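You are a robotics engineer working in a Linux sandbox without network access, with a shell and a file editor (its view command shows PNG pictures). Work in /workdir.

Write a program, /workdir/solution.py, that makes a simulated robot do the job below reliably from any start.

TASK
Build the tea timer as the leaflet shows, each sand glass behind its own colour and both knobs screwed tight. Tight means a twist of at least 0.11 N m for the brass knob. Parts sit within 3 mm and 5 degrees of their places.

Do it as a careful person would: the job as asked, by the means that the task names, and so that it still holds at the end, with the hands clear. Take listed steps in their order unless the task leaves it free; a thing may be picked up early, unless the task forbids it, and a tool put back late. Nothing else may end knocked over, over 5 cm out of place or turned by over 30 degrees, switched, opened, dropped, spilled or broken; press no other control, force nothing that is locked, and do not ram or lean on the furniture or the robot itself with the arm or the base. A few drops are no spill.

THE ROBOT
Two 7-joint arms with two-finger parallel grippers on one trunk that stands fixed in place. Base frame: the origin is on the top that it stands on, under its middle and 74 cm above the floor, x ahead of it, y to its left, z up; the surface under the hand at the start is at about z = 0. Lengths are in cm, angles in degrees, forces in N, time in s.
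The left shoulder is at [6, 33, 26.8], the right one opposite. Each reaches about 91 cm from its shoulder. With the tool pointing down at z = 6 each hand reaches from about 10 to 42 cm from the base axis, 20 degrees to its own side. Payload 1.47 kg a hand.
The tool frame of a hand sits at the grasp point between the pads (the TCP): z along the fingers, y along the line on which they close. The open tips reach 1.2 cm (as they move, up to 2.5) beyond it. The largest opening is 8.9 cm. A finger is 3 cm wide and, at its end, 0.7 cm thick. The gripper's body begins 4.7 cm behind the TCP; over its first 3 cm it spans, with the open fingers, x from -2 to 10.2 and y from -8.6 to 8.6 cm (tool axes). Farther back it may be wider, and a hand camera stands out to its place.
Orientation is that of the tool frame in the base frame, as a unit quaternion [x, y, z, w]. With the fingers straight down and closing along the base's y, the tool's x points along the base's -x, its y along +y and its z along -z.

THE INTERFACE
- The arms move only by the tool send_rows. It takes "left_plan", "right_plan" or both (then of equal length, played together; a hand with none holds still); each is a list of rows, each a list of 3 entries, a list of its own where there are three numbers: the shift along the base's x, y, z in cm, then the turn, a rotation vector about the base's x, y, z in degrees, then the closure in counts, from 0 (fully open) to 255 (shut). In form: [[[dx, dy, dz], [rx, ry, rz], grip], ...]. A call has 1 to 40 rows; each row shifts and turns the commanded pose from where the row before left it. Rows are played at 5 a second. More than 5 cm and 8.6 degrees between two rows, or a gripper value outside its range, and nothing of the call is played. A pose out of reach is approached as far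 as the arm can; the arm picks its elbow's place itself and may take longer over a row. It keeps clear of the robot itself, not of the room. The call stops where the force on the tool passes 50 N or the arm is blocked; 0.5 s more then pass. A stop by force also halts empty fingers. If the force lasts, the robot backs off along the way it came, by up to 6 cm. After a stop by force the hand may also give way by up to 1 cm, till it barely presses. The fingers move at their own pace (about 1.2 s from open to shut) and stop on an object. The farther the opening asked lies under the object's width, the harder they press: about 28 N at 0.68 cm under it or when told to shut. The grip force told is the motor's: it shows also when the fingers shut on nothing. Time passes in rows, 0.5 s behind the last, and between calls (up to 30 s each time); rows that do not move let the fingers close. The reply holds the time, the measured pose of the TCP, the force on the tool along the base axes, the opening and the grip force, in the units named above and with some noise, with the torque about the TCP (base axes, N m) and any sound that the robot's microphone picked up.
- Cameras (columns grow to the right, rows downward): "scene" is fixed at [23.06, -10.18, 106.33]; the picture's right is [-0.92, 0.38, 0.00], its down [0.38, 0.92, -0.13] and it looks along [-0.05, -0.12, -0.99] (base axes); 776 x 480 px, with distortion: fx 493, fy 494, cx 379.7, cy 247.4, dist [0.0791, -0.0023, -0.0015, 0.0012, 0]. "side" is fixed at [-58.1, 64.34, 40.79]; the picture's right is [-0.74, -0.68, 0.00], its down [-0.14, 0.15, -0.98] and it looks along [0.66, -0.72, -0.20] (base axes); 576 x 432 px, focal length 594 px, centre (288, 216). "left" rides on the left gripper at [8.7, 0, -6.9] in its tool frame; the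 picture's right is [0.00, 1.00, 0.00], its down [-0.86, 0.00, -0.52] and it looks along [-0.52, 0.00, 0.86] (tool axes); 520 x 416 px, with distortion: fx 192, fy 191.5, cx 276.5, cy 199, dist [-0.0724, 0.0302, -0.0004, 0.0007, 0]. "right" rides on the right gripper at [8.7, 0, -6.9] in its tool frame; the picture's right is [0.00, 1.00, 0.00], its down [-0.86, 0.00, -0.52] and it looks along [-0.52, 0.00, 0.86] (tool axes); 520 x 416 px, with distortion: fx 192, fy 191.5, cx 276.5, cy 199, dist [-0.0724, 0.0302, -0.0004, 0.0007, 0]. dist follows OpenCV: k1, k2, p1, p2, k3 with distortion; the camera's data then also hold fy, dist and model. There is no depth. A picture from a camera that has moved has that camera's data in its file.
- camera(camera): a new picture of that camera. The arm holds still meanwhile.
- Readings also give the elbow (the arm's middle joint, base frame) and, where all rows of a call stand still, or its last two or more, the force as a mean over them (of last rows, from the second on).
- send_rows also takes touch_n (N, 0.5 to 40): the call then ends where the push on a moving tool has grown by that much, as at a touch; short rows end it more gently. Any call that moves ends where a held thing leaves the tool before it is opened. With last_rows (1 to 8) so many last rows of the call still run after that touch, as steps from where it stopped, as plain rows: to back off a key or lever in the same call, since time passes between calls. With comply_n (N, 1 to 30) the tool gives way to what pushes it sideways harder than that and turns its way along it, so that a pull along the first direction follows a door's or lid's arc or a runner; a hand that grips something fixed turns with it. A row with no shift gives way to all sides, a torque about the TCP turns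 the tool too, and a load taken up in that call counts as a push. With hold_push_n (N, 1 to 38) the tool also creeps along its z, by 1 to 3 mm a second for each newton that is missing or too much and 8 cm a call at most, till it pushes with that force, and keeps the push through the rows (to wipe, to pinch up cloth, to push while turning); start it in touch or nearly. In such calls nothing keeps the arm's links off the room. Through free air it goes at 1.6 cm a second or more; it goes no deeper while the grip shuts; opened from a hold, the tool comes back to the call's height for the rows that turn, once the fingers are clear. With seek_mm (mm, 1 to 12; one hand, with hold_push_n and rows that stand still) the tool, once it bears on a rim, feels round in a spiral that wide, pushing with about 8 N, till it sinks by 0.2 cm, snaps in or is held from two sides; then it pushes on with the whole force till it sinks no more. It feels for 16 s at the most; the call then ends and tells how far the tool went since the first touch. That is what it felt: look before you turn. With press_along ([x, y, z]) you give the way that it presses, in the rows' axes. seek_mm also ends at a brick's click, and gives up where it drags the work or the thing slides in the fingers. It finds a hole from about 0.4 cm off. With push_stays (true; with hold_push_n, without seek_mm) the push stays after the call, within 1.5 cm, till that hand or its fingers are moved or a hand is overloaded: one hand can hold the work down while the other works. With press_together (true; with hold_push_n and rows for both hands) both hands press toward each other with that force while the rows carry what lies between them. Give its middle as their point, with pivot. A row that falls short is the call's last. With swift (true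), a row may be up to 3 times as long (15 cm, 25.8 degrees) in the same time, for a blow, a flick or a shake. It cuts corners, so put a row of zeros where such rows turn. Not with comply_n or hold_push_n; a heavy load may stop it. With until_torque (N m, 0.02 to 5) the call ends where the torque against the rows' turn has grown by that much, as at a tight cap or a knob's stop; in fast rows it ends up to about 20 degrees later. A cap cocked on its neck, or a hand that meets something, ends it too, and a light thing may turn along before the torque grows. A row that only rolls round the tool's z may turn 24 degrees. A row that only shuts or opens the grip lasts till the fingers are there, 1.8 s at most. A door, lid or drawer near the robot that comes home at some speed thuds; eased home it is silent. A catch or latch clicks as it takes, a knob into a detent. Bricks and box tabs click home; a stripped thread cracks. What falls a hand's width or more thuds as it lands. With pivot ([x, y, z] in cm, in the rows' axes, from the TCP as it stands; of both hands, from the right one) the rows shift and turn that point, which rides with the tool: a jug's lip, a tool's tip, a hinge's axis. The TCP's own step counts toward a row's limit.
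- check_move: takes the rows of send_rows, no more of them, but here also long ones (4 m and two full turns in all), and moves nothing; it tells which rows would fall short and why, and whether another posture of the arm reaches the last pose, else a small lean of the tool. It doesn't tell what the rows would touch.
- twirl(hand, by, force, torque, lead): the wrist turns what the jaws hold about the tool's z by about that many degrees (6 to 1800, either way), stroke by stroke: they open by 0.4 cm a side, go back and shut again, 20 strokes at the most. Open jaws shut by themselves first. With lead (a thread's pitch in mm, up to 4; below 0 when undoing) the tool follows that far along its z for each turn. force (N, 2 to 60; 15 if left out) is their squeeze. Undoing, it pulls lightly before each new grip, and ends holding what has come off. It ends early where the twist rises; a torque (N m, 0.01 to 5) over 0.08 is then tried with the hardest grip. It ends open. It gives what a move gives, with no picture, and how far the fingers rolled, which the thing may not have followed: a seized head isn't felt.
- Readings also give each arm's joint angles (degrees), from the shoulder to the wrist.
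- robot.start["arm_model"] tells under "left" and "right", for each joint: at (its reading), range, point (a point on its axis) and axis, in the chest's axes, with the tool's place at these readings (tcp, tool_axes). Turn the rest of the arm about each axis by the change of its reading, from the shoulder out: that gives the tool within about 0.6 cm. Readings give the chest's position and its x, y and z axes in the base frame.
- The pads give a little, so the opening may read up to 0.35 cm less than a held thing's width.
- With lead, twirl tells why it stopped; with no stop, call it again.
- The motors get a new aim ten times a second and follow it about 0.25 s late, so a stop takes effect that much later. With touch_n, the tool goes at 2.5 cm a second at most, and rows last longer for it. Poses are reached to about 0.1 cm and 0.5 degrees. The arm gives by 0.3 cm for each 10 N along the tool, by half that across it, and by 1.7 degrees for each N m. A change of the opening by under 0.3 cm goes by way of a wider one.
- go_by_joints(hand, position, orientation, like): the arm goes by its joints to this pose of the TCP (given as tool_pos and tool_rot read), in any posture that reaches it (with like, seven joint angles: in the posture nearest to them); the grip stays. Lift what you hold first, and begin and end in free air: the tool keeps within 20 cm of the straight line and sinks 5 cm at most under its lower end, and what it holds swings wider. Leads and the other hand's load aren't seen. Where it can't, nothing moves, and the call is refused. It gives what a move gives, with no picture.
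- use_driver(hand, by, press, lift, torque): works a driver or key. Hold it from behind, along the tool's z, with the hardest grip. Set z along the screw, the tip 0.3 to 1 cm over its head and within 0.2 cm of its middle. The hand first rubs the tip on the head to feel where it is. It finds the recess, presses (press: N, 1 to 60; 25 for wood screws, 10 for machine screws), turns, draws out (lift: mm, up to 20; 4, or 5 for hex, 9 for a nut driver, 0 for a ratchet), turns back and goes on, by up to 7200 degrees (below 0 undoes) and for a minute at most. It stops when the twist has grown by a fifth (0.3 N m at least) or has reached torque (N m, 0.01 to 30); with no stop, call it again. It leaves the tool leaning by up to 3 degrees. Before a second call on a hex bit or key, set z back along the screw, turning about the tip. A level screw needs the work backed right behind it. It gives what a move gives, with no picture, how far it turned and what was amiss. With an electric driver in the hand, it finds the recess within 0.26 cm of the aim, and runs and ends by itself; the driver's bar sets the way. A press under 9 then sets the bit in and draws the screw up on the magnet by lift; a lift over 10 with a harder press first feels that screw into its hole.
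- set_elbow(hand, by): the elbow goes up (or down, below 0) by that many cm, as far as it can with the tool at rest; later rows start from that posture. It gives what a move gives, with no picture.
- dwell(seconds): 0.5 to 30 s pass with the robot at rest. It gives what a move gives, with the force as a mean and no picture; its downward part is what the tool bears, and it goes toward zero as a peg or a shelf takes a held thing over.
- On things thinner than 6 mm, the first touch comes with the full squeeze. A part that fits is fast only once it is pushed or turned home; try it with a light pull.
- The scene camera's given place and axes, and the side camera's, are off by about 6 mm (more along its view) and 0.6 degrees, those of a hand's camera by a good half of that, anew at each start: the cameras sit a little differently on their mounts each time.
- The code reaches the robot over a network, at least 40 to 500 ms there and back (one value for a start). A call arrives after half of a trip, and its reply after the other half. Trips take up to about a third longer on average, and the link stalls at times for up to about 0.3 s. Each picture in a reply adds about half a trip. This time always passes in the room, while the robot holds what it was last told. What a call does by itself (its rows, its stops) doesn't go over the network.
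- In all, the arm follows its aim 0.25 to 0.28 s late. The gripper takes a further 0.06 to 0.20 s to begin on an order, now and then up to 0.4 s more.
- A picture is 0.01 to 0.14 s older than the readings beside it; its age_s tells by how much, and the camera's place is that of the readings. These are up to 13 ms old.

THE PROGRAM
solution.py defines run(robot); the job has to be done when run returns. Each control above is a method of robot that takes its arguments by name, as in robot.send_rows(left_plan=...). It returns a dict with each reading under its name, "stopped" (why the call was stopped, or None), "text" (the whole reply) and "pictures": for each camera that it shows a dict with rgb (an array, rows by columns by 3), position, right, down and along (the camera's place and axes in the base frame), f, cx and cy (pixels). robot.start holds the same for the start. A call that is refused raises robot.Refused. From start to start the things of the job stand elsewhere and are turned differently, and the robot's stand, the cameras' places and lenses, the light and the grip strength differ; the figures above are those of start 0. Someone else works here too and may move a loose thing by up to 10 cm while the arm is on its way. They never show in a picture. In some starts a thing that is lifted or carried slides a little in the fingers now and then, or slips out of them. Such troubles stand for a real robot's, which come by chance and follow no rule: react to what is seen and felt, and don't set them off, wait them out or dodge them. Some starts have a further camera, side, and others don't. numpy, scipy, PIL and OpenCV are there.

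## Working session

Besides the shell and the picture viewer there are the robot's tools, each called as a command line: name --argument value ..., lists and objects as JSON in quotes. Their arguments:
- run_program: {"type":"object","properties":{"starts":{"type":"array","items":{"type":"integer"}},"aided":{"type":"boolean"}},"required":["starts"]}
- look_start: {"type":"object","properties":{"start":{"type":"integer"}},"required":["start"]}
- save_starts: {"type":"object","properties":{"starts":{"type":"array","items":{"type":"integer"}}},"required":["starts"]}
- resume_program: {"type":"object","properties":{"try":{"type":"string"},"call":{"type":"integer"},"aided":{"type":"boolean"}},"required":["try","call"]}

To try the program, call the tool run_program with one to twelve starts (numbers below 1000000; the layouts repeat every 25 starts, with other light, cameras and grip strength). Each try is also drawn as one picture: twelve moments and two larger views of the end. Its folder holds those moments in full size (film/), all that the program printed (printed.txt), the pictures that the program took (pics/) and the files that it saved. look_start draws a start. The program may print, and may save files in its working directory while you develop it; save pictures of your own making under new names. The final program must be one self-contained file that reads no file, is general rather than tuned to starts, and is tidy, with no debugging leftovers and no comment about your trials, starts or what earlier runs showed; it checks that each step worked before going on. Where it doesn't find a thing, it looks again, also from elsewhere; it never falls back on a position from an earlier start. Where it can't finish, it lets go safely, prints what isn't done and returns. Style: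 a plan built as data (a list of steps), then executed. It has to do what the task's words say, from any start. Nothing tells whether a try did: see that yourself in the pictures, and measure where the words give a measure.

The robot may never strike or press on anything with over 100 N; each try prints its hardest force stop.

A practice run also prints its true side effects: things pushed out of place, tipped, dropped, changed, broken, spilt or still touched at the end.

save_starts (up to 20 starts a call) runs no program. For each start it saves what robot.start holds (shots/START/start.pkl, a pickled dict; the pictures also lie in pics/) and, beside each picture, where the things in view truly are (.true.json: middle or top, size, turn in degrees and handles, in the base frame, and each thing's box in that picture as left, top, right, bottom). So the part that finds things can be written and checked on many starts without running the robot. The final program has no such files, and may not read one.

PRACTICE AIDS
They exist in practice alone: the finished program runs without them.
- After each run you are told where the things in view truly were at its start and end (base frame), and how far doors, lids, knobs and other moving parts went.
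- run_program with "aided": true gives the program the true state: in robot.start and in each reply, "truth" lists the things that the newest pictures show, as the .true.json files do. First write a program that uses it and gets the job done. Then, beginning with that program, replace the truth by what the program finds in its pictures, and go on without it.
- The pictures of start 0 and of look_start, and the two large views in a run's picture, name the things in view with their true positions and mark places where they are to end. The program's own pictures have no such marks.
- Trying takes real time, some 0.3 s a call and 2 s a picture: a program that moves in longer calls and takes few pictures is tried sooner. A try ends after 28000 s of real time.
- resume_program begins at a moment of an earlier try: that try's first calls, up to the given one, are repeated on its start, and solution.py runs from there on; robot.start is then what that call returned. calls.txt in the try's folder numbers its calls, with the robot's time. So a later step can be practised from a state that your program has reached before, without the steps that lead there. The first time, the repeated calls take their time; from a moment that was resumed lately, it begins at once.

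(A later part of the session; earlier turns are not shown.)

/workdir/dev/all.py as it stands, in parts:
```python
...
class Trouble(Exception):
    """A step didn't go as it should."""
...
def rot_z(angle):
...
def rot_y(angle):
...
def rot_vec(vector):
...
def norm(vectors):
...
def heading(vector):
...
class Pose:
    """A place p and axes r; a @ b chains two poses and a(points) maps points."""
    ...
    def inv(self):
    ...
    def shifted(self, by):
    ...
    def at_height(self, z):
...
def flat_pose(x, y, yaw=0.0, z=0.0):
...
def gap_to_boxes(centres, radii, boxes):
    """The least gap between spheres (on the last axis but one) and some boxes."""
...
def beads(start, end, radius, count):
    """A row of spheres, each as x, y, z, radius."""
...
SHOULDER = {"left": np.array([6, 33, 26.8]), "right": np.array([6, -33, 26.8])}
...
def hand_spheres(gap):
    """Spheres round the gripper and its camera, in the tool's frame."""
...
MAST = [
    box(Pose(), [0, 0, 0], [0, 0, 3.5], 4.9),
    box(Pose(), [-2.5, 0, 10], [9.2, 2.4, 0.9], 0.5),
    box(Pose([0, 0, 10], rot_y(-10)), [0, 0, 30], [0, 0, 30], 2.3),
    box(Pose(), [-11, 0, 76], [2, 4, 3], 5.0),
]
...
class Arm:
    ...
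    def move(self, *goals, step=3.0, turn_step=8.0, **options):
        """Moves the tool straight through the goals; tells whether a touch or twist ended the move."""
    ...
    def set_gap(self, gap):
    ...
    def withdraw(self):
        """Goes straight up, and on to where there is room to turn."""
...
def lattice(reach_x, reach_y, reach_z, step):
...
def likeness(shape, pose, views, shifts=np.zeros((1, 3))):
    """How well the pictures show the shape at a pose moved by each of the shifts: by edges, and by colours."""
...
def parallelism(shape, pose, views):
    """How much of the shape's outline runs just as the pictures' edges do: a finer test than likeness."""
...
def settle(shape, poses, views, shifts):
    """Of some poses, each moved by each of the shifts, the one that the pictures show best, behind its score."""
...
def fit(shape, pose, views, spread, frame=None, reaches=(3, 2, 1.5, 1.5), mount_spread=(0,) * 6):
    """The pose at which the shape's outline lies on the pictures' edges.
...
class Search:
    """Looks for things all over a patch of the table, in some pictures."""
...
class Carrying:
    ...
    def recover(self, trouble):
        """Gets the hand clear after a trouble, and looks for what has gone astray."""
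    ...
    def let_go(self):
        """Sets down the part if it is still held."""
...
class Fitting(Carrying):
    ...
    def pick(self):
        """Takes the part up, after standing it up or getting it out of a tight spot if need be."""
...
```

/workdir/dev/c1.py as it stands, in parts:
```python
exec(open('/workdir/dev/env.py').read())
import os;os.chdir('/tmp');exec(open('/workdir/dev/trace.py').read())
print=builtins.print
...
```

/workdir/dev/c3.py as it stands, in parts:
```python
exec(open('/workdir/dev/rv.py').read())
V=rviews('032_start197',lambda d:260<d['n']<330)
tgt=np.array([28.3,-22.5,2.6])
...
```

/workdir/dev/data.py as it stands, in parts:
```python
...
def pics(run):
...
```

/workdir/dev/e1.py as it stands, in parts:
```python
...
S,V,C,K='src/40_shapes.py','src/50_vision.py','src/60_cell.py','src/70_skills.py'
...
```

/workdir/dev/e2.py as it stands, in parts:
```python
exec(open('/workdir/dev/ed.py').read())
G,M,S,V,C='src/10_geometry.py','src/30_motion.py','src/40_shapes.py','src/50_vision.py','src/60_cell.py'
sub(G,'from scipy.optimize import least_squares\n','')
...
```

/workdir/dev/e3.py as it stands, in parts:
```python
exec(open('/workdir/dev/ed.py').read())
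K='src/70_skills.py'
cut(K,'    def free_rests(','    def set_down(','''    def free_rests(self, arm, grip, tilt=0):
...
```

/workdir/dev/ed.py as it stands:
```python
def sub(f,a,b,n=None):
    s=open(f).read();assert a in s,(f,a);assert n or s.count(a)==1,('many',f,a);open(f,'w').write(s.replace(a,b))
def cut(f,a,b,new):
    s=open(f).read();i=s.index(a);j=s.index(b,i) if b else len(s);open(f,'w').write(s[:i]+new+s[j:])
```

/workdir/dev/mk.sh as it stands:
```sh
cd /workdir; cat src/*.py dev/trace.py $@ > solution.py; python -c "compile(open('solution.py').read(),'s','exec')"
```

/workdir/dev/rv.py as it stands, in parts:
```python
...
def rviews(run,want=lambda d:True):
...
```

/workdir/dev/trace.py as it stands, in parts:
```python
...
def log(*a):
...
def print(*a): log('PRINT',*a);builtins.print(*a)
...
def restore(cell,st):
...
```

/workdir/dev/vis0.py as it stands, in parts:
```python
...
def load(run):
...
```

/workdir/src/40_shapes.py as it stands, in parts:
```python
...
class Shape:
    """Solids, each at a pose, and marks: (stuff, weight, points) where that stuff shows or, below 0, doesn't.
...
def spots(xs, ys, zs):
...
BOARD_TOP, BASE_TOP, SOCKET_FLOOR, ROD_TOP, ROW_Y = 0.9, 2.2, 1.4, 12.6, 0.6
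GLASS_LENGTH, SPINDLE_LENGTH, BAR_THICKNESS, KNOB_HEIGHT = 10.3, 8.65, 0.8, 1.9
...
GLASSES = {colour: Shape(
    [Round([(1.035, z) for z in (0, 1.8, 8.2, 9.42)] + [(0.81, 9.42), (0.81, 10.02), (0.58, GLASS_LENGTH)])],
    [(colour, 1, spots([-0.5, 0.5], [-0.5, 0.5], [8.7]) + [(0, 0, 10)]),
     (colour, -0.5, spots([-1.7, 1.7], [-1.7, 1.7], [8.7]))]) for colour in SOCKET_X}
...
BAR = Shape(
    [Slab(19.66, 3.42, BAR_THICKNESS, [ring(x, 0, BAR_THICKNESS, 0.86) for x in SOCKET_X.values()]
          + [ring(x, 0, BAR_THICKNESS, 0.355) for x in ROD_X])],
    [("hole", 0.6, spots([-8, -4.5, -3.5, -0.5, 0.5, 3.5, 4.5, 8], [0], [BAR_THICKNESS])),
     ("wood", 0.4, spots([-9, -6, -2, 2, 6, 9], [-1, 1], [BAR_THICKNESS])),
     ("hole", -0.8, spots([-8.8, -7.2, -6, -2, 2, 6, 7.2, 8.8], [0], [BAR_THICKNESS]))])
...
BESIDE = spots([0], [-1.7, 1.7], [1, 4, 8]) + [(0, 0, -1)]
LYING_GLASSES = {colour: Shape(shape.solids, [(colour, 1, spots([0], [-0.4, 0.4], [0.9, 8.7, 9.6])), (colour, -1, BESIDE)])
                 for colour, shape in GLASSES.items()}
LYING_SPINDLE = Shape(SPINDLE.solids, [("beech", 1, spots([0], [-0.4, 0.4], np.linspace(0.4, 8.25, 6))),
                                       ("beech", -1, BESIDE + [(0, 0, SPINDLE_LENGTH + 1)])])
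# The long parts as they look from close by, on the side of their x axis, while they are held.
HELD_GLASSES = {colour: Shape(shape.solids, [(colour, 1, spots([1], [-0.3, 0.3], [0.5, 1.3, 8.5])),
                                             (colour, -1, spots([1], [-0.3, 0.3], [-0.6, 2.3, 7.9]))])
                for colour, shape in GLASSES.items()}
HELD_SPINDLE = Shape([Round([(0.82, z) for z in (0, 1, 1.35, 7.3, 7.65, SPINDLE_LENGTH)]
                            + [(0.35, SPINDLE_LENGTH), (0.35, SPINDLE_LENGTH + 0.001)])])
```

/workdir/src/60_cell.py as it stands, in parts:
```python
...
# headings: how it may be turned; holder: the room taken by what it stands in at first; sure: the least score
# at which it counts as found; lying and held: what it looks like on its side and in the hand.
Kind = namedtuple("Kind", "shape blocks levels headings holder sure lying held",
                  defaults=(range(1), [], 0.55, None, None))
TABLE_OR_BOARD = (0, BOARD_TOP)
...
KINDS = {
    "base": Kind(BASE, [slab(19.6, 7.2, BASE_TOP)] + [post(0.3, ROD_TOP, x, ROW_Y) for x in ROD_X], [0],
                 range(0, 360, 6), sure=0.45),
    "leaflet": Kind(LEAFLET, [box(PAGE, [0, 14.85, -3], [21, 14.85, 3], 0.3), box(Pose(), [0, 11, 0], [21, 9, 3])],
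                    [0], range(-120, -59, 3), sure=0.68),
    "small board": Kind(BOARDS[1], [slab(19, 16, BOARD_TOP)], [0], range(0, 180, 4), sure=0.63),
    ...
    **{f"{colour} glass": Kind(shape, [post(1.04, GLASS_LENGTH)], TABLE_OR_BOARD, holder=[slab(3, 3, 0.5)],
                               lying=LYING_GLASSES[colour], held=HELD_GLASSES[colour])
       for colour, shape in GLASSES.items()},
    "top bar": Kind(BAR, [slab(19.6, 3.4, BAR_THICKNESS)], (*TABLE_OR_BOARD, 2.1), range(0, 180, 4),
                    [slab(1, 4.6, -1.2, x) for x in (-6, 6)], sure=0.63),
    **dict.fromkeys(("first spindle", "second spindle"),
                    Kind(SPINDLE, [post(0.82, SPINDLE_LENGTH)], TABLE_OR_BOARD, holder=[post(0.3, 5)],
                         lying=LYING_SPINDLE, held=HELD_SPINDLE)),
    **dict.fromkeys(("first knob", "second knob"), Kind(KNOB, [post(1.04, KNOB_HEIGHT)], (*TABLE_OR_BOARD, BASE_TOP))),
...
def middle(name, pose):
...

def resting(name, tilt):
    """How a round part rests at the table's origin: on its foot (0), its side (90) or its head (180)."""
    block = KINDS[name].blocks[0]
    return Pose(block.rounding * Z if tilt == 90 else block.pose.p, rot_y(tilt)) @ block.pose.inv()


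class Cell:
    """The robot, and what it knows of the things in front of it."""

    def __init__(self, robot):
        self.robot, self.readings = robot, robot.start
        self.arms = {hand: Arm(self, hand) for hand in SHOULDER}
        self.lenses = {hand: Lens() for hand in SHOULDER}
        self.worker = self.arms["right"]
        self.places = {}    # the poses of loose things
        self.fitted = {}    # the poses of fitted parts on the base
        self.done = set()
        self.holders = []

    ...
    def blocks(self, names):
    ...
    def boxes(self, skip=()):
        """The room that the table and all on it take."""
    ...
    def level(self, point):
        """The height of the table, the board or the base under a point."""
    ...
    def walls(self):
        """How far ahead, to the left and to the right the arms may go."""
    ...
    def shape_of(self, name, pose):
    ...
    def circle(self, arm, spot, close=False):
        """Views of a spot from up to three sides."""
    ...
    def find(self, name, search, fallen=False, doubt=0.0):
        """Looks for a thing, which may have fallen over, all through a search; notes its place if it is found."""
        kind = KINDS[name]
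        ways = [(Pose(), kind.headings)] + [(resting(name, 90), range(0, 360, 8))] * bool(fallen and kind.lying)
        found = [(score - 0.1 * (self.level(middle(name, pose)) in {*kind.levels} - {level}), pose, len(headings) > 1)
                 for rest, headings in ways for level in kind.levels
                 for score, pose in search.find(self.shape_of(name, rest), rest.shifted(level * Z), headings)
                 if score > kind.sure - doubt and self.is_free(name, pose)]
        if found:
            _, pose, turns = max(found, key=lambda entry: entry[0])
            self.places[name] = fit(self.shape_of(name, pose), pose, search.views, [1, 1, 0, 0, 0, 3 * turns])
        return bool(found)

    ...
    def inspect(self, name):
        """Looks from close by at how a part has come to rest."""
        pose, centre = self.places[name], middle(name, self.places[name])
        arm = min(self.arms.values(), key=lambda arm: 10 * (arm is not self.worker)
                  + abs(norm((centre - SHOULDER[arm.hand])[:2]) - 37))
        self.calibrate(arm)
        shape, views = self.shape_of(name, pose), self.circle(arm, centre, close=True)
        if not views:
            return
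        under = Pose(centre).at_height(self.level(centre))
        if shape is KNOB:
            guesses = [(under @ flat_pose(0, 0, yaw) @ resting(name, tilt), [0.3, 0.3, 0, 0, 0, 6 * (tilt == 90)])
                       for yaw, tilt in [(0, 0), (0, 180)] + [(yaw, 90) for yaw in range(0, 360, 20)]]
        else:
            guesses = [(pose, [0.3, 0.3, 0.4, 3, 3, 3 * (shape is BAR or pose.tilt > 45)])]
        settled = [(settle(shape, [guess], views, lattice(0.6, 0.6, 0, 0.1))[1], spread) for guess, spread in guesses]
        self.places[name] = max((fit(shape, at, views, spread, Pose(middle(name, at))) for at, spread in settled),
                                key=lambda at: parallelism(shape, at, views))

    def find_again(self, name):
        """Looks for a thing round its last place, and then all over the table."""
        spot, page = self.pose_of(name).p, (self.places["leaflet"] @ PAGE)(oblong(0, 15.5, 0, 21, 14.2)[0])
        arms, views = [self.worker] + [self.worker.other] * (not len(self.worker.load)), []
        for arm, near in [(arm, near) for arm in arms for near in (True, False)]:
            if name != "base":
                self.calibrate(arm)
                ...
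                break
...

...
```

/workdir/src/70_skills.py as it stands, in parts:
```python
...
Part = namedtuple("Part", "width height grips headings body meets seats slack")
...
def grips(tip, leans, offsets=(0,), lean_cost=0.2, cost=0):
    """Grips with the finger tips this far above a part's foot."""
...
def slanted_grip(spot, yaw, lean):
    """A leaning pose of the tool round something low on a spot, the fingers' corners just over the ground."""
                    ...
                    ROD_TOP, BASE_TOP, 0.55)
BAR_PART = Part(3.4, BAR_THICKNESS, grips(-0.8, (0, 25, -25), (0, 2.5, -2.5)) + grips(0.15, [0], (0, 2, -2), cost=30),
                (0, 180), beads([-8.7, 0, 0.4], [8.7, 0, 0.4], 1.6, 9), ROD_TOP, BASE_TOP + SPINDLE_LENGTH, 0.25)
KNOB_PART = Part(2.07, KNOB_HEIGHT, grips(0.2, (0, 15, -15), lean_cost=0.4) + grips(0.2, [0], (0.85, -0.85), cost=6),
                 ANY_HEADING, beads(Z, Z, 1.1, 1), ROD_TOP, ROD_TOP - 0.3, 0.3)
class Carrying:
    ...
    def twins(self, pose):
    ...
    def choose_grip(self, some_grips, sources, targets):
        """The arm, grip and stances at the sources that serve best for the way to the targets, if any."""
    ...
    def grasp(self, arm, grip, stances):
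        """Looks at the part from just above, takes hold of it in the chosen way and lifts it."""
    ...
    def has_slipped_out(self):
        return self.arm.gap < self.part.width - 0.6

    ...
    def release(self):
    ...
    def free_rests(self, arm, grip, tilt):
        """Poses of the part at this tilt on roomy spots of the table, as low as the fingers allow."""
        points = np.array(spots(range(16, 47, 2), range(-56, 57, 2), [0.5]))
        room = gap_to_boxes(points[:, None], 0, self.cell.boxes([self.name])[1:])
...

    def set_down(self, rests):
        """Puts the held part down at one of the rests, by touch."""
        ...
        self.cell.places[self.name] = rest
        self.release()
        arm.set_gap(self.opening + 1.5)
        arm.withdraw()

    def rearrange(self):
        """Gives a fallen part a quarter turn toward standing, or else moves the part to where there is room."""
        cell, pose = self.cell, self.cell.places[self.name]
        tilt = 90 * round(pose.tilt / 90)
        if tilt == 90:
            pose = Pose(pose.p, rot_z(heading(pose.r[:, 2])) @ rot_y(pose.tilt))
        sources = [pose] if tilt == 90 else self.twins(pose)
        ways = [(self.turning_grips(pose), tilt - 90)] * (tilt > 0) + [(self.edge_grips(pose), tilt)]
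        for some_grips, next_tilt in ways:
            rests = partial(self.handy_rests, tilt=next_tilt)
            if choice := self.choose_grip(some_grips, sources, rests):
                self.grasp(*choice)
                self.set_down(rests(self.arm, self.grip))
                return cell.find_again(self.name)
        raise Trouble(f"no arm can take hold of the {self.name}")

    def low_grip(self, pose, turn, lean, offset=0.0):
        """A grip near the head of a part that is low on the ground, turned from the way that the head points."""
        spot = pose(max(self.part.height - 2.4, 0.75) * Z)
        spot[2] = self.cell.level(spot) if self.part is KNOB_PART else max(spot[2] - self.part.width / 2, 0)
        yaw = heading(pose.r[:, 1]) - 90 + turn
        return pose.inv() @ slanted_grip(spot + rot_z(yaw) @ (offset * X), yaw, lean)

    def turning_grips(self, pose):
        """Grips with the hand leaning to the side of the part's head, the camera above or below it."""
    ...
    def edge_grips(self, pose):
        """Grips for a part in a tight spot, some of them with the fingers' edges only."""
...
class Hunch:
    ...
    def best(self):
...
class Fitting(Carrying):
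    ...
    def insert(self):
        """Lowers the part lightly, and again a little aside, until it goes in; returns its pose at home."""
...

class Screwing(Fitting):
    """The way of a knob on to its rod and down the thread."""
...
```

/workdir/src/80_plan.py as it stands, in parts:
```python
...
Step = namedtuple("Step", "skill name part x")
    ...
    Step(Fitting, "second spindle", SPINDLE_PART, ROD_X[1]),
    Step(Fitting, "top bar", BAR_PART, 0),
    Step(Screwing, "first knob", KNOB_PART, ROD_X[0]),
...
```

```bash
cd /workdir && cp -r src /workdir/dev/src_032 && python - <<'E'
import sys;sys.path.insert(0,'dev')
from ed import *
f='src/40_shapes.py'
sub(f,'''LYING_GLASSES = {colour: Shape(shape.solids, [(colour, 1, spots([0], [-0.4, 0.4], [0.9, 8.7, 9.6])), (colour, -1, BESIDE)])
                 for colour, shape in GLASSES.items()}
''','''LYING_GLASSES = {colour: Shape(shape.solids, [(colour, 1, spots([0], [-0.4, 0.4], [0.9, 8.7, 9.6])),
                                              (colour, -1, BESIDE)]) for colour, shape in GLASSES.items()}
''')
sub(f,'''# The long parts as they look from close by''','''EDGEWISE_BAR = Shape(BAR.solids * 2, [("beech", 1, spots([-9.3, -6, -2, 2, 6, 9.3], [-1, 1], [0.4])),
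                                      ("beech", -1, spots([-8, 0, 8], [0], [-2.2, 3]) + spots([-11, 11], [0], [0.4]))],
                     [Pose(), Pose(BAR_THICKNESS * Z, rot_y(180))])
# The long parts as they look from close by''')
f='src/60_cell.py'
sub(f,'''# at which it counts as found; lying and held: what it looks like on its side and in the hand.
Kind = namedtuple("Kind", "shape blocks levels headings holder sure lying held",
                  defaults=(range(1), [], 0.55, None, None))''','''# at which it counts as found; lying and held: what it looks like on its side and in the hand; tilts: those at
# which it is sought after a fall.
Kind = namedtuple("Kind", "shape blocks levels headings holder sure lying held tilts",
                  defaults=(range(1), [], 0.55, None, None, []))''')
sub(f,'''held=HELD_GLASSES[colour])''','''held=HELD_GLASSES[colour], tilts=[90])''')
sub(f,'''held=HELD_SPINDLE)''','''held=HELD_SPINDLE, tilts=[90])''')
sub(f,'''for x in (-6, 6)], sure=0.63)''','''for x in (-6, 6)], sure=0.63, lying=EDGEWISE_BAR, tilts=[25, 55, 85])''')
cut(f,'def resting(','class Cell','''def resting(name, tilt):
    """How a part rests at the table's origin when it is tipped by some angle, the bar about its length."""
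    block, turn = KINDS[name].blocks[0], rot_vec(tilt * (X if name == "top bar" else Y))
    return Pose(np.abs(turn[2]) @ [block.rounding, block.half[1], block.pose.p[2]] * Z, turn) @ block.pose.inv()


''')
sub(f,'''[(resting(name, 90), range(0, 360, 8))] * bool(fallen and kind.lying)''','''[(resting(name, tilt), range(0, 360, 6)) for tilt in kind.tilts if fallen]''')
cut(f,'''        shape, views = self.shape_of(name, pose), self.circle(arm, centre, close=True)''','''    def find_again''','''        if views := self.circle(arm, centre, close=True):
            self.places[name] = max(self.readings_of(name, views),
                                    key=lambda at: parallelism(self.shape_of(name, at), at, views))

    def readings_of(self, name, views):
        """For each way in which a part may lie at its place, the pose that fits the views best."""
        pose, centre = self.places[name], Pose(middle(name, self.places[name]))
        shifts = lattice(0.6, 0.6, 0, 0.1)
        if name.endswith("knob"):
            under = centre.at_height(self.level(centre.p))
            ways = [([under @ flat_pose(0, 0, yaw) @ resting(name, tilt)], [0.3, 0.3, 0, 0, 0, 6 * (tilt == 90)])
                    for yaw, tilt in [(0, 0), (0, 180)] + [(yaw, 90) for yaw in range(0, 360, 20)]]
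        elif name == "top bar":
            ways = [([Pose(centre.p, rot_z(pose.yaw) @ rot_y(slope) @ rot_vec(roll * X)) @ Pose(-0.4 * Z)
                      for slope in range(-12, 13, 4)], [0.3, 0.3, 0.4, 6, 6, 3]) for roll in range(-80, 81, 20)]
            shifts = lattice(0.8, 0.8, 1.2, 0.2)
        else:
            ways = [([pose], [0.3, 0.3, 0.4, 3, 3, 3 * (pose.tilt > 45)])]
        for guesses, spread in ways:
            shape = self.shape_of(name, guesses[0])
            at = settle(shape, guesses, views, shifts)[1]
            yield fit(shape, at, views, spread, Pose(middle(name, at)))

''')
sub(f,'''        pose, centre = self.places[name], middle(name, self.places[name])
        arm = min''','''        centre = middle(name, self.places[name])
        arm = min''')
sub(f,'readings_of','possible_poses',2)
f='src/70_skills.py'
cut(f,'BAR_PART = ','KNOB_PART = ','''BAR_PART = Part(3.4, BAR_THICKNESS, grips(-0.8, (0, 12, -12, 25, -25), (0, 2, -2, 3.4, -3.4))
                + grips(0.15, (0, 12, -12, 25, -25), (0, 2.5, -2.5, 5, -5), lean_cost=1, cost=30), (0, 180),
                beads([-8.7, 0, 0.4], [8.7, 0, 0.4], 1.6, 9), ROD_TOP, BASE_TOP + SPINDLE_LENGTH, 0.25)
''')
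sub(f,'return self.arm.gap < self.part.width - 0.6','return self.arm.gap < min(self.part.width, self.part.height) - 0.55')
sub(f,'''        self.release()
        arm.set_gap(self.opening + 1.5)
        arm.withdraw()
''','''        arm.set_gap(arm.gap + 1)
        arm.move(arm.aim.shifted(Z), step=0.5)
        self.release()
        arm.set_gap(self.opening + 1.5)
        arm.withdraw()
''')
cut(f,'    def rearrange(self):','    def low_grip','''    def rearrange(self):
        """Moves the part to where there is room, and turns it toward upright on the way if it can."""
        for some_grips, sources, next_tilt in self.rearrangements(self.cell.places[self.name]):
            rests = partial(self.handy_rests, tilt=next_tilt)
            if choice := self.choose_grip(some_grips, sources, rests):
                self.grasp(*choice)
                self.set_down(rests(self.arm, self.grip))
                return self.cell.find_again(self.name)
        raise Trouble(f"no arm can take hold of the {self.name}")

    def rearrangements(self, pose):
        """Grips, poses to take hold at and the tilt to follow: for a quarter turn, or else for none."""
        tilt = 90 * round(pose.tilt / 90)
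        if tilt == 90:
            pose = Pose(pose.p, rot_z(heading(pose.r[:, 2])) @ rot_y(pose.tilt))
        sources = [pose] if tilt == 90 else self.twins(pose)
        if tilt:
            yield self.turning_grips(pose), sources, tilt - 90
        yield self.edge_grips(pose), sources, tilt

''')
sub(f,'''class Screwing(Fitting):''','''class Bridging(Fitting):
    """The way of the top bar on to both rods."""

    def rearrangements(self, pose):
        """Pinches from above, however the bar lies; it is then let down so that it topples flat."""
        pinches, roll = [], heading(pose.r[2, :0:-1])
        for offset in range(-8, 9, 2):
            spot = pose([offset, 0, BAR_THICKNESS / 2]) - middle(self.name, resting(self.name, roll))
            pinches += [(abs(offset) / 2 + abs(lean) / 5 + 4 * rise,
                         pose.inv() @ slanted_grip(spot + rise * Z, pose.yaw + turn, lean))
                        for turn in (0, 180) for lean in (0, 20, -20) for rise in (0, 0.2 + abs(roll) / 60)]
        yield pinches, [pose], np.clip(roll - np.clip(roll, -25, 25), -65, 65)


class Screwing(Fitting):''')
sub('src/80_plan.py','Step(Fitting, "top bar"','Step(Bridging, "top bar"')
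E
cat > dev/c4.py <<'E'
exec(open('/workdir/dev/rv.py').read())
os.chdir('/tmp');exec(open('/workdir/dev/trace.py').read());print=builtins.print
V=rviews('032_start197',lambda d:260<d['n']<310)
print([(v.n,v.tool.p.round()) for v in V])
class R: start=V[0].d['state']['readings']
cell=Cell(R);restore(cell,V[0].d['state']);name='top bar';spot=cell.places[name].p
W=V[:3];t=time.time();S=Search(W,spot-16,spot+16)
for tilt in (0,25,55,85):
  rest=resting(name,tilt)
  for lv in (0,.9,2.1): print(tilt,lv,[('%.2f'%s,middle(name,p).round(1)[:2].tolist(),round(p.yaw)) for s,p in sorted(S.find(cell.shape_of(name,rest),rest.shifted(lv*Z),range(0,360,6)),key=lambda e:-e[0])[:3]])
print(time.time()-t)
print(cell.find(name,S,True));p=cell.places[name];print(middle(name,p),p.tilt,p.yaw);t=time.time()
P=list(cell.possible_poses(name,W))
for p in P: print(middle(name,p),'%.0f %.0f'%(heading(p.r[2,:0:-1]),p.yaw),'%.2f'%parallelism(cell.shape_of(name,p),p,W),np.ravel(likeness(cell.shape_of(name,p),p,W)))
print(time.time()-t)
p=cell.places[name]=max(P,key=lambda p:parallelism(cell.shape_of(name,p),p,W))
j=Bridging(cell,name,BAR_PART,0)
for g,s,nt in j.rearrangements(p):
    t=time.time();c=j.choose_grip(g,s,partial(j.handy_rests,tilt=nt));print(nt,c and (c[0].hand,(p@c[1]).p,(p@c[1]).tilt),time.time()-t)
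E
python dev/c4.py
```

```text
[(267, array([ 29., -18.,  30.])), (270, array([ 33., -20.,  30.])), (273, array([ 33., -25.,  30.])), (278, array([ 30., -32.,  32.])), (283, array([ 30., -20.,  32.])), (286, array([30., -7., 32.])), (289, array([30., 10., 32.])), (294, array([30., 24., 32.])), (302, array([ 31., -22.,  30.])), (305, array([ 28., -18.,  30.])), (308, array([ 34., -23.,  30.]))]
0 0 [('0.29', [29.5, -33.3], 154), ('0.28', [17.6, -19.2], 64), ('0.27', [19.4, -15.6], -122)]
0 0.9 [('0.31', [30.1, -31.9], 166), ('0.31', [20.6, -19.8], 98), ('0.26', [34.1, -33.1], 162)]
0 2.1 [('0.31', [29.9, -31.8], 174), ('0.30', [29.9, -19.5], 82), ('0.27', [26.3, -32.2], 8)]
25 0 [('0.31', [30.1, -32.2], 166), ('0.27', [20.3, -19.9], 98), ('0.26', [29.2, -16.0], 50)]
25 0.9 [('0.31', [29.6, -31.8], -16), ('0.27', [26.3, -32.8], -170), ('0.25', [24.2, -32.8], 148)]
25 2.1 [('0.32', [30.2, -31.9], 174), ('0.28', [29.9, -19.5], 82), ('0.27', [33.2, -33.3], -46)]
55 0 [('0.45', [28.6, -26.4], -94), ('0.38', [28.1, -23.1], 88), ('0.38', [28.4, -29.7], -94)]
55 0.9 [('0.52', [28.7, -22.9], -90), ('0.39', [28.9, -27.1], -94), ('0.39', [28.7, -29.4], -92)]
55 2.1 [('0.49', [29.2, -22.5], -92), ('0.42', [29.2, -25.5], -92), ('0.38', [28.9, -19.6], -88)]
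85 0 [('0.55', [28.6, -22.5], 88), ('0.46', [28.6, -25.9], 90), ('0.38', [28.6, -29.2], 92)]
85 0.9 [('0.54', [28.9, -22.3], 90), ('0.45', [28.9, -25.5], 90), ('0.38', [28.9, -29.5], 90)]
85 2.1 [('0.48', [29.0, -22.8], -88), ('0.40', [29.2, -27.4], 84), ('0.39', [28.3, -19.9], -92)]
5.448354482650757
False
[ 28.5  -22.83   0.4 ] 0.0 0.0
[ 29.51 -21.92   0.13] -82 -3 0.08 [-0.1   0.08]
[ 29.52 -21.92   0.09] -57 -2 0.09 [-0.07  0.02]
[ 29.47 -21.95   1.2 ] -35 -2 0.18 [0.04 0.21]
[ 29.28 -22.39   0.82] -20 -4 0.15 [0.03 0.23]
[ 29.33 -23.66   0.67] 4 0 0.13 [-0.04  0.3 ]
[ 29.21 -23.6    0.26] 17 -0 0.12 [-0.05  0.28]
[ 29.21 -23.28   0.46] 44 -0 0.07 [-0.1   0.29]
[ 29.07 -21.83  -0.95] 65 -2 0.08 [-0.06  0.04]
[ 29.12 -22.01  -1.09] 77 -4 0.08 [-0.13  0.02]
6.350032806396484
-9.527198589663456 ('right', array([ 27.53, -21.9 ,   3.85]), 179.99999852122068) 64.43844509124756
```

```bash
cd /workdir && sed -i 's/print(cell.find(name,S,True))/print(cell.find(name,S,True,.2))/; s/^for tilt in (0,25,55,85):/for tilt in ():/' dev/c4.py && python dev/c4.py | tail -12; cat > dev/exp15.py <<'E'
WHAT=[5,5,5,5]
def build(cell,jobs):
    rng=np.random.default_rng(int(abs(cell.places['base'].p[1])*1000))
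    for job in [jobs[i] for i in WHAT]:
        for rep in range(3):
          try:
            job.pick();arm=job.arm
            arm.move(arm.aim.at_height(rng.uniform(18,26)))
            arm.set_gap(arm.gap+rng.uniform(.3,.6));log('DROPPED');arm.set_gap(0)
            try: job.recover(Trouble('x'))
            except Trouble as t: log('TROUBLE',t);return
            break
          except Trouble as t:
            log('TROUBLE',t)
            try: job.recover(t)
            except Trouble as t: log('TROUBLE',t);return
    try: job.pick();job.let_go()
    except Trouble as t: log('TROUBLE',t)
Cell.review_after_fall=lambda s:None
_f0=Cell.find
Cell.find=lambda s,n,se,fallen=False,doubt=0:_f0(s,n,se,fallen,.2 if fallen else 0)
E
sh dev/mk.sh dev/exp15.py
```

```text
[ 28.47 -22.66   2.52] 54.99999999999999 -90.97641869311607
[ 28.29 -22.96   1.84] -92 -91 0.54 [0.51 0.3 ]
[ 28.43 -23.33   1.87] -61 -91 0.46 [0.38 0.44]
[ 28.19 -23.54   0.66] -45 -91 0.49 [0.35 0.23]
[ 27.86 -23.44   1.04] -17 -91 0.30 [0.2  0.36]
[ 28.48 -23.18   1.48] 39 -90 0.48 [0.48 0.42]
[ 28.76 -23.33   1.64] 29 -91 0.41 [0.36 0.39]
[ 28.64 -22.59   2.49] 48 -91 0.52 [0.54 0.43]
[ 28.35 -22.99   1.16] 61 -91 0.57 [0.64 0.4 ]
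[ 28.58 -22.79   2.56] 72 -91 0.72 [0.74 0.35]
6.215722322463989
46.877568571772755 ('right', array([ 28.58, -22.79,   3.47]), 179.99999879258172) 144.87331414222717
```

```bash
cd /workdir && python - <<'E'
import sys;sys.path.insert(0,'dev')
from ed import *
f='src/70_skills.py'
sub(f,'(abs(offset) / 2 + abs(lean) / 5 + 4 * rise,','(2 * abs(offset) + abs(lean) + 20 * rise,')
E
python dev/c4.py | tail -1; sh dev/mk.sh dev/exp15.py
```

```text
46.877568571772755 ('right', array([ 28.58, -22.79,   3.47]), 179.99999879258172) 30.464755058288574
```

run_program --starts '[215,216,222,227]' --aided true

```text
start 215: the program ran to its end; ended at 477 s after 299 calls; force stops 0; side effects: none; picture: runs/033_start215/film.png
truly, at the start (base frame, cm): timer base middle [20.7, -15.8, 6.3], turned 149.0 degrees; green sand glass middle [21.3, 0.4, 6.0], turned -178.0 degrees; red sand glass middle [29.1, 6.2, 6.0], turned -178.0 degrees; yellow sand glass middle [20.9, 11.4, 6.0], turned -178.0 degrees; top bar middle [20.6, -47.9, 2.5], turned -59.0 degrees; spindle middle [27.8, -36.6, 5.2], turned -149.0 degrees; spindle middle [34.0, -46.9, 5.2], turned -149.0 degrees; brass knob middle [27.1, -27.1, 1.0], turned -134.0 degrees; brass knob middle [28.0, -47.6, 1.9], turned -149.0 degrees; tea timer leaflet middle [53.2, -6.1, 13.3], turned -96.0 degrees; sand glass board middle [24.6, 6.0, 0.9], turned -88.0 degrees; spindle board middle [25.8, -44.8, 1.5], turned -59.0 degrees
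truly, at the end (base frame, cm): timer base middle [20.7, -15.8, 6.3], turned 149.0 degrees; green sand glass middle [21.3, 0.4, 6.0], turned -178.0 degrees; red sand glass middle [29.1, 6.2, 6.0], turned -178.0 degrees; yellow sand glass middle [20.9, 11.4, 6.0], turned -178.0 degrees; top bar middle [46.1, -56.1, 0.4], turned -90.0 degrees; spindle middle [27.8, -36.6, 5.2], turned -149.0 degrees; spindle middle [34.0, -46.9, 5.2], turned -149.0 degrees; brass knob middle [27.1, -27.1, 1.0], turned -134.0 degrees; brass knob middle [28.0, -47.6, 1.9], turned -149.0 degrees; spindle board middle [25.8, -44.8, 1.5], turned -59.0 degrees
Not done: green glass, red glass, yellow glass, first spindle, second spindle, top bar, first knob, second knob.

start 216: the program ran to its end; ended at 528 s after 297 calls; force stops 0; side effects: none; picture: runs/033_start216/film.png
truly, at the start (base frame, cm): timer base middle [21.3, -17.0, 6.3], turned 162.0 degrees; green sand glass middle [20.2, 1.7, 6.0], turned -175.0 degrees; red sand glass middle [27.6, 7.9, 6.0], turned -175.0 degrees; yellow sand glass middle [19.1, 12.6, 6.0], turned -175.0 degrees; top bar middle [20.0, -41.6, 2.5], turned -108.0 degrees; spindle middle [33.3, -39.7, 5.2], turned 162.0 degrees; spindle middle [29.5, -51.1, 5.2], turned 162.0 degrees; brass knob middle [21.6, -26.9, 1.0], turned 142.0 degrees; brass knob middle [25.1, -47.0, 1.9], turned 162.0 degrees; tea timer leaflet middle [51.6, -25.0, 13.3], turned -85.0 degrees; sand glass board middle [23.1, 7.5, 0.9], turned -85.0 degrees
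truly, at the end (base frame, cm): timer base middle [21.3, -17.0, 6.3], turned 162.0 degrees; green sand glass middle [20.2, 1.7, 6.0], turned -175.0 degrees; red sand glass middle [27.6, 7.9, 6.0], turned -175.0 degrees; yellow sand glass middle [19.1, 12.6, 6.0], turned -175.0 degrees; top bar middle [42.0, -55.9, 0.4], turned -150.0 degrees; spindle middle [33.3, -39.7, 5.2], turned 162.0 degrees; spindle middle [29.5, -51.1, 5.2], turned 162.0 degrees; brass knob middle [21.6, -26.9, 1.0], turned 142.0 degrees; brass knob middle [25.1, -47.0, 1.9], turned 162.0 degrees; spindle board middle [25.7, -43.5, 1.5], turned -108.0 degrees
Not done: green glass, red glass, yellow glass, first spindle, second spindle, top bar, first knob, second knob.

start 222: the program ran to its end; ended at 499 s after 306 calls; force stops 0; side effects: none; picture: runs/033_start222/film.png
truly, at the start (base frame, cm): timer base middle [19.3, 2.7, 6.3], turned 70.0 degrees; green sand glass middle [23.9, 21.4, 6.0], turned -165.0 degrees; red sand glass middle [30.2, 28.8, 6.0], turned -165.0 degrees; yellow sand glass middle [21.0, 32.0, 6.0], turned -165.0 degrees; top bar middle [23.1, -25.6, 2.5], turned -86.0 degrees; spindle middle [34.7, -18.8, 5.2], turned -176.0 degrees; spindle middle [35.6, -30.7, 5.2], turned -176.0 degrees; brass knob middle [29.4, -21.7, 1.9], turned -176.0 degrees; brass knob middle [31.8, -32.1, 1.9], turned -151.0 degrees; tea timer leaflet middle [53.1, -9.0, 13.3], turned -95.0 degrees; spindle board middle [29.1, -25.2, 1.5], turned -86.0 degrees
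truly, at the end (base frame, cm): timer base middle [19.3, 2.7, 6.3], turned 70.0 degrees; green sand glass middle [23.9, 21.4, 6.0], turned -165.0 degrees; red sand glass middle [30.2, 28.8, 6.0], turned -165.0 degrees; yellow sand glass middle [21.0, 32.0, 6.0], turned -165.0 degrees; top bar middle [35.9, 8.1, 0.4], turned 90.0 degrees; spindle middle [34.7, -18.8, 5.2], turned -176.0 degrees; spindle middle [35.6, -30.7, 5.2], turned -176.0 degrees; brass knob middle [29.4, -21.7, 1.9], turned -176.0 degrees; brass knob middle [31.8, -32.1, 1.9], turned -151.0 degrees; spindle board middle [29.1, -25.2, 1.5], turned -86.0 degrees; sand glass board middle [25.8, 27.6, 0.9], turned -75.0 degrees
Not done: green glass, red glass, yellow glass, first spindle, second spindle, top bar, first knob, second knob.

start 227: the program ran to its end; ended at 696 s after 415 calls; force stops 0; side effects: none; picture: runs/033_start227/film.png
truly, at the start (base frame, cm): timer base middle [20.3, 21.7, 6.3], turned 82.0 degrees; green sand glass middle [11.4, 44.2, 6.0], turned 176.0 degrees; red sand glass middle [19.8, 49.1, 6.0], turned 176.0 degrees; yellow sand glass middle [12.2, 55.1, 6.0], turned 176.0 degrees; top bar middle [10.0, -1.5, 2.5], turned -90.0 degrees; spindle middle [22.0, 4.5, 5.2], turned 180.0 degrees; spindle middle [22.0, -7.5, 5.2], turned 180.0 degrees; brass knob middle [16.5, 2.0, 1.9], turned 180.0 degrees; brass knob middle [14.3, -15.1, 1.0], turned -159.0 degrees; tea timer leaflet middle [38.9, 27.9, 13.3], turned -90.0 degrees; sand glass board middle [15.3, 49.4, 0.9], turned -94.0 degrees; spindle board middle [16.0, -1.5, 1.5], turned -90.0 degrees
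truly, at the end (base frame, cm): timer base middle [20.3, 21.7, 6.3], turned 82.0 degrees; green sand glass middle [11.4, 44.2, 6.0], turned 176.0 degrees; red sand glass middle [19.8, 49.1, 6.0], turned 176.0 degrees; yellow sand glass middle [12.2, 55.1, 6.0], turned 176.0 degrees; top bar middle [35.9, -2.0, 0.4], turned -60.0 degrees; spindle middle [22.3, 5.0, 5.2], turned 179.0 degrees; spindle middle [22.1, -7.0, 5.2], turned 179.0 degrees; brass knob middle [16.7, 2.6, 1.9], turned 179.0 degrees; brass knob middle [14.3, -15.1, 1.0], turned -159.0 degrees; sand glass board middle [15.3, 49.4, 0.9], turned -94.0 degrees; tea timer leaflet middle [39.3, 28.5, 13.3], turned -89.0 degrees
Not done: green glass, red glass, yellow glass, first spindle, second spindle, top bar, first knob, second knob.
```

```bash
cd /workdir && for d in runs/033*; do echo == $d; grep "TROUBLE\|inspect\|=====\|find\|EXC\|stopped" $d/log.txt | sed 's/  */ /g; s/top bar//' | cut -c1-130; done
```

```text
== runs/033_start215
40 54s =====  right lean 12 [-0.51 0. 1.91] 2.36 [ -5. -29. -23. 129. 161. -69. -141.] cpu 3
72 112s find  True [0.71 0.91] [ 21.02 -47.86 1.62] 25.00 T-est [-0.28 -0.25 0.52] tilt 0
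96 147s inspect  [ 20.58 -48.2 2.46] 0.74 -173.89 T-est [ 0.02 -0. 0.04] tilt 0
96 147s =====  right lean 0 [0. 0. 1.65] 4.33 [ 18. -26. -45. 122. 162. -77. -141.] cpu 4
128 201s find  True [0.83 0.97] [ 20.76 -48.14 2.1 ] 0.00 T-est [-0.06 0.04 0. ] tilt 0
152 236s inspect  [ 20.66 -48.14 2.45] 0.96 -168.33 T-est [0.04 0.04 0.05] tilt 0
152 236s =====  right lean 0 [0. 0. 1.65] 4.46 [ 18. -26. -45. 122. 162. -77. -141.] cpu 4
184 290s find  True [0.59 0.81] [ 20.06 -48.92 1.62] 25.00 T-est [0.28 0.17 0.52] tilt 0
208 324s inspect  [ 20.48 -48.69 2.44] 2.84 -162.52 T-est [ 0.02 -0.01 0.06] tilt 0
208 324s =====  right lean 12 [-0.51 0. 1.91] 3.28 [ -10. -29. -20. 129. 163. -68. -133.] cpu 4
241 377s find  True [0.78 0.96] [ 17.93 -49.53 0.9 ] 0.00 T-est [-0.03 0.03 0. ] tilt 0
265 414s inspect  [ 17.87 -49.51 1.26] 1.14 127.17 T-est [0.03 0.01 0.04] tilt 0
265 414s =====  right lean 12 [2.89 0. 1.91] 4.45 [-30. -19. -14. 124. 163. -74. -84.] cpu 2
== runs/033_start216
38 55s =====  right lean 0 [0. 0. 1.65] 4.42 [ 26. -23. -42. 121. 164. -77. -82.] cpu 4
70 118s find  True [0.67 0.93] [ 20.57 -41.58 1.62] 25.00 T-est [-0.21 -0.17 0.52] tilt 0
94 157s inspect  [ 20.18 -41.7 2.5 ] 0.80 -34.34 T-est [0.02 0. 0. ] tilt 0
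94 157s =====  right lean 0 [0. 0. 1.65] 4.35 [ 30. -24. -44. 121. 164. -78. -80.] cpu 4
126 216s find  True [0.64 0.91] [ 20.44 -41.59 1.62] 25.00 T-est [-0.38 -0.06 0.52] tilt 0
150 258s inspect  [ 19.94 -41.67 2.51] 1.23 -32.23 T-est [-0.04 0.07 -0.01] tilt 0
150 258s =====  right lean 0 [0. 0. 1.65] 4.67 [ 30. -23. -45. 121. 164. -78. -80.] cpu 4
182 316s find  True [0.63 0.91] [ 19.99 -41.47 1.62] 25.00 T-est [-0.33 -0.08 0.52] tilt 0
206 359s inspect  [ 19.48 -41.55 2.48] 1.25 -13.97 T-est [0.02 0.05 0.02] tilt 0
206 359s =====  right lean 0 [0. 0. 1.65] 5.23 [ 29. -23. -44. 121. 164. -78. 99.] cpu 4
238 415s find  True [0.63 0.91] [ 19.72 -41.59 1.62] 25.00 T-est [-0.06 0.15 0.52] tilt 0
262 460s inspect  [ 19.52 -41.42 2.48] 0.65 -14.01 T-est [-0.02 0.02 0.02] tilt 0
262 460s =====  right lean 0 [0. 0. 1.65] 5.21 [ 28. -23. -43. 121. 164. -77. 96.] cpu 4
== runs/033_start222
39 53s =====  right lean 25 [1.04 0. 2.05] 2.84 [ 81. -5. -34. 118. 159. -85. 139.] cpu 7
71 116s find  True [0.81 1. ] [ 23.15 -25.76 2.1 ] 0.00 T-est [-0.05 0.06 0. ] tilt 0
95 151s inspect  [ 23.15 -25.73 2.51] 0.35 -24.45 T-est [-0.05 0.03 -0.01] tilt 0
95 151s =====  right lean 25 [-1.04 0. 2.05] 2.05 [ 46. -4. -1. 117. 161. -84. -45.] cpu 7
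127 206s find  True [0.83 1. ] [ 22.89 -25.66 2.1 ] 0.00 T-est [ 0.01 -0.04 0. ] tilt 0
151 242s inspect  [ 22.96 -25.65 2.5 ] 0.75 -13.48 T-est [-0.06 -0.05 -0. ] tilt 0
151 242s =====  right lean 25 [1.04 0. 2.05] 2.75 [ 78. -5. -30. 117. 160. -85. 137.] cpu 7
184 301s find  True [0.81 1. ] [ 22.7 -25.59 2.1 ] 0.00 T-est [-0. -0.01 0. ] tilt 0
208 336s inspect  [ 22.66 -25.58 2.5 ] 1.20 177.02 T-est [ 0.04 -0.02 -0. ] tilt 0
208 336s =====  right lean 25 [1.04 0. 2.05] 2.36 [ 77. -6. -28. 118. 158. -84. 139.] cpu 7
240 391s find  True [0.82 1. ] [ 22.69 -25.71 2.1 ] 0.00 T-est [0.01 0.01 0. ] tilt 0
264 427s inspect  [ 22.68 -25.66 2.49] 1.40 179.42 T-est [ 0.02 -0.04 0.01] tilt 0
264 427s =====  right lean 25 [1.04 0. 2.05] 2.50 [ 79. -6. -29. 118. 158. -84. 140.] cpu 7
== runs/033_start227
74 102s =====  left lean 0 [-5. 0. 2.6] 12.26 [ 105. 32. -55. 75. -154. -86. -37.] cpu 2
110 173s find  True [0.81 0.98] [ 9.86 -0.61 2.1 ] 0.00 T-est [0.04 0.01 0. ] tilt 0
134 211s inspect  [ 9.93 -0.57 2.55] 0.30 154.63 T-est [-0.03 -0.03 -0.05] tilt 0
134 211s =====  left lean 0 [-5. 0. 2.6] 11.17 [ 106. 32. -56. 75. -154. -86. -37.] cpu 2
166 263s find  True [0.79 0.99] [11.68 -4.75 1.62] 25.00 T-est [0.09 0.05 0.02] tilt 153
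190 300s inspect  [11.87 -4.58 2.09] 26.59 36.69 T-est [ 0.03 -0.02 -0.09] tilt 153
190 300s ===== none  cpu 1
190 300s =====  left lean 27 [-4. 0.69 1.77] 6.46 [ 81. -7. -8. 113. -1. 74. 21.] cpu 10
231 378s find  True [0.67 0.96] [36.24 -1.7 0. ] 0.00 T-est [-0.04 0. 0. ] tilt 180
255 412s inspect  [36.23 -1.73 0.45] 0.06 153.64 T-est [-0.03 0.03 -0.05] tilt 180
255 412s =====  left lean 0 [-5. 0. 2.6] 2.99 [ 50. -13. 2. 118. 0. 74. 23.] cpu 2
287 468s find  True [0.68 0.95] [35.85 0.61 0. ] 0.00 T-est [-0.05 -0.01 0. ] tilt 180
313 508s inspect  [35.82 0.62 0.4 ] 0.39 -136.62 T-est [-0.02 -0.02 -0. ] tilt 180
313 508s =====  left lean 0 [0. 0. 2.6] 7.45 [ 26. 27. 34. 74. 165. -84. 27.] cpu 2
320 531s TROUBLE the left arm finds no way for the 
322 534s =====  left lean 0 [0. 0. 2.6] 6.49 [ 26. 27. 34. 74. 165. -84. 27.] cpu 2
352 585s find  True [0.64 0.94] [35.68 0.43 0. ] 0.00 T-est [-0.08 -0.03 0. ] tilt 180
376 621s inspect  [35.64 0.45 0.42] 0.42 -130.92 T-est [-0.04 -0.05 -0.02] tilt 180
376 621s =====  left lean 0 [0. 0. 2.6] 5.98 [ 27. 26. 33. 74. 166. -84. 22.] cpu 2
```

```bash
cd /workdir && python - <<'E'
import sys;sys.path.insert(0,'dev')
from ed import *
f='src/70_skills.py'
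cut(f,'''        points = np.array(spots(range(16, 47, 2)''','    def set_down','''        points, things = np.array(spots(range(16, 47, 2), range(-56, 57, 2), [0.5])), self.cell.boxes([self.name])[1:]
        room = np.minimum(gap_to_boxes(points[:, None], 0, things),
                          (self.cell.walls() - points @ np.array([X, Y, -Y]).T).min(1) - 5)
        merit = np.minimum(room, 10) - 0.3 * np.abs(norm((points - SHOULDER[arm.hand])[:, :2]) - 36)
        merit[room < 4] = -np.inf
        rest, hand, body = resting(self.name, tilt), hand_spheres(self.part.width), np.array(self.part.body)
        rest = rest.shifted(max(0.25 - ((rest @ grip)(hand[:, :3])[:, 2] - hand[:, 3]).min(), 0) * Z)
        rests = []
        while np.isfinite(merit.max()) and len(rests) < 40:
            spot = points[merit.argmax()]
            turned = (flat_pose(*spot[:2], yaw) @ rest for yaw in range(0, 360, 30))
            rests += [at for at in turned if gap_to_boxes(at(body[:, :3]), body[:, 3], things + MAST) > 2.5]
            merit[norm(points - spot) < 12] = -np.inf
        return rests

''')
f='src/60_cell.py'
sub(f,'''                 if score > kind.sure - doubt and''','''                 if score > (min(kind.sure, 0.5) if rest.tilt else kind.sure) - doubt and''')
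E
python - <<'E'
import sys;sys.path.insert(0,'/workdir/dev')
import pickle
P=pickle.load(open('/workdir/runs/033_start227/pics.pkl','rb'));last={}
for d in P:
    for t in d['truth']:
        if t['name'] in('tea timer leaflet','spindle board') and last.get(t['name'])!=t['centre']: last[t['name']]=t['centre'];print(d['n'],t['name'],t['centre'])
E
grep DROPPED runs/033_start227/log.txt
cat > dev/exp15.py <<'E'
def build(cell,jobs):
    rng=np.random.default_rng(int(abs(cell.places['base'].p[1])*1000))
    def attempt(job,f):
        for rep in range(3):
          try: f();return True
          except Trouble as t:
            log('TROUBLE',t)
            try: job.recover(t)
            except Trouble as t: log('TROUBLE',t);return False
    for job in [jobs[i] for i in WHAT]:
        def drop():
            job.pick();arm=job.arm
            arm.move(arm.aim.at_height(rng.uniform(20,26)));p=arm.aim
            G=[Pose(p.p+rng.normal(0,SP,3)*[1,1,0],rot_vec(rng.normal(0,RO,3))@p.r) for _ in range(5)]
            arm.move(next(filter(arm.is_clear,G),p))
            arm.set_gap(arm.gap+rng.uniform(.4,.6));log('DROPPED');arm.set_gap(0);arm.move(p)
            job.recover(Trouble('x'))
        attempt(job,drop)
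    for job in [jobs[i] for i in sorted(set(WHAT))]: attempt(job,lambda:(job.pick(),job.let_go()))
Cell.review_after_fall=lambda s:None
E
echo 'WHAT=[1,3,5,5];SP=3;RO=12' > dev/w.py; sh dev/mk.sh dev/exp15.py dev/w.py
```

```text
10 tea timer leaflet [38.9, 27.9, 13.3]
17 spindle board [16.0, -1.5, 1.5]
225 spindle board [16.2, -0.9, 1.5]
281 tea timer leaflet [39.0, 28.3, 13.3]
93 150s DROPPED
150 241s DROPPED
270 447s DROPPED
336 564s DROPPED
```

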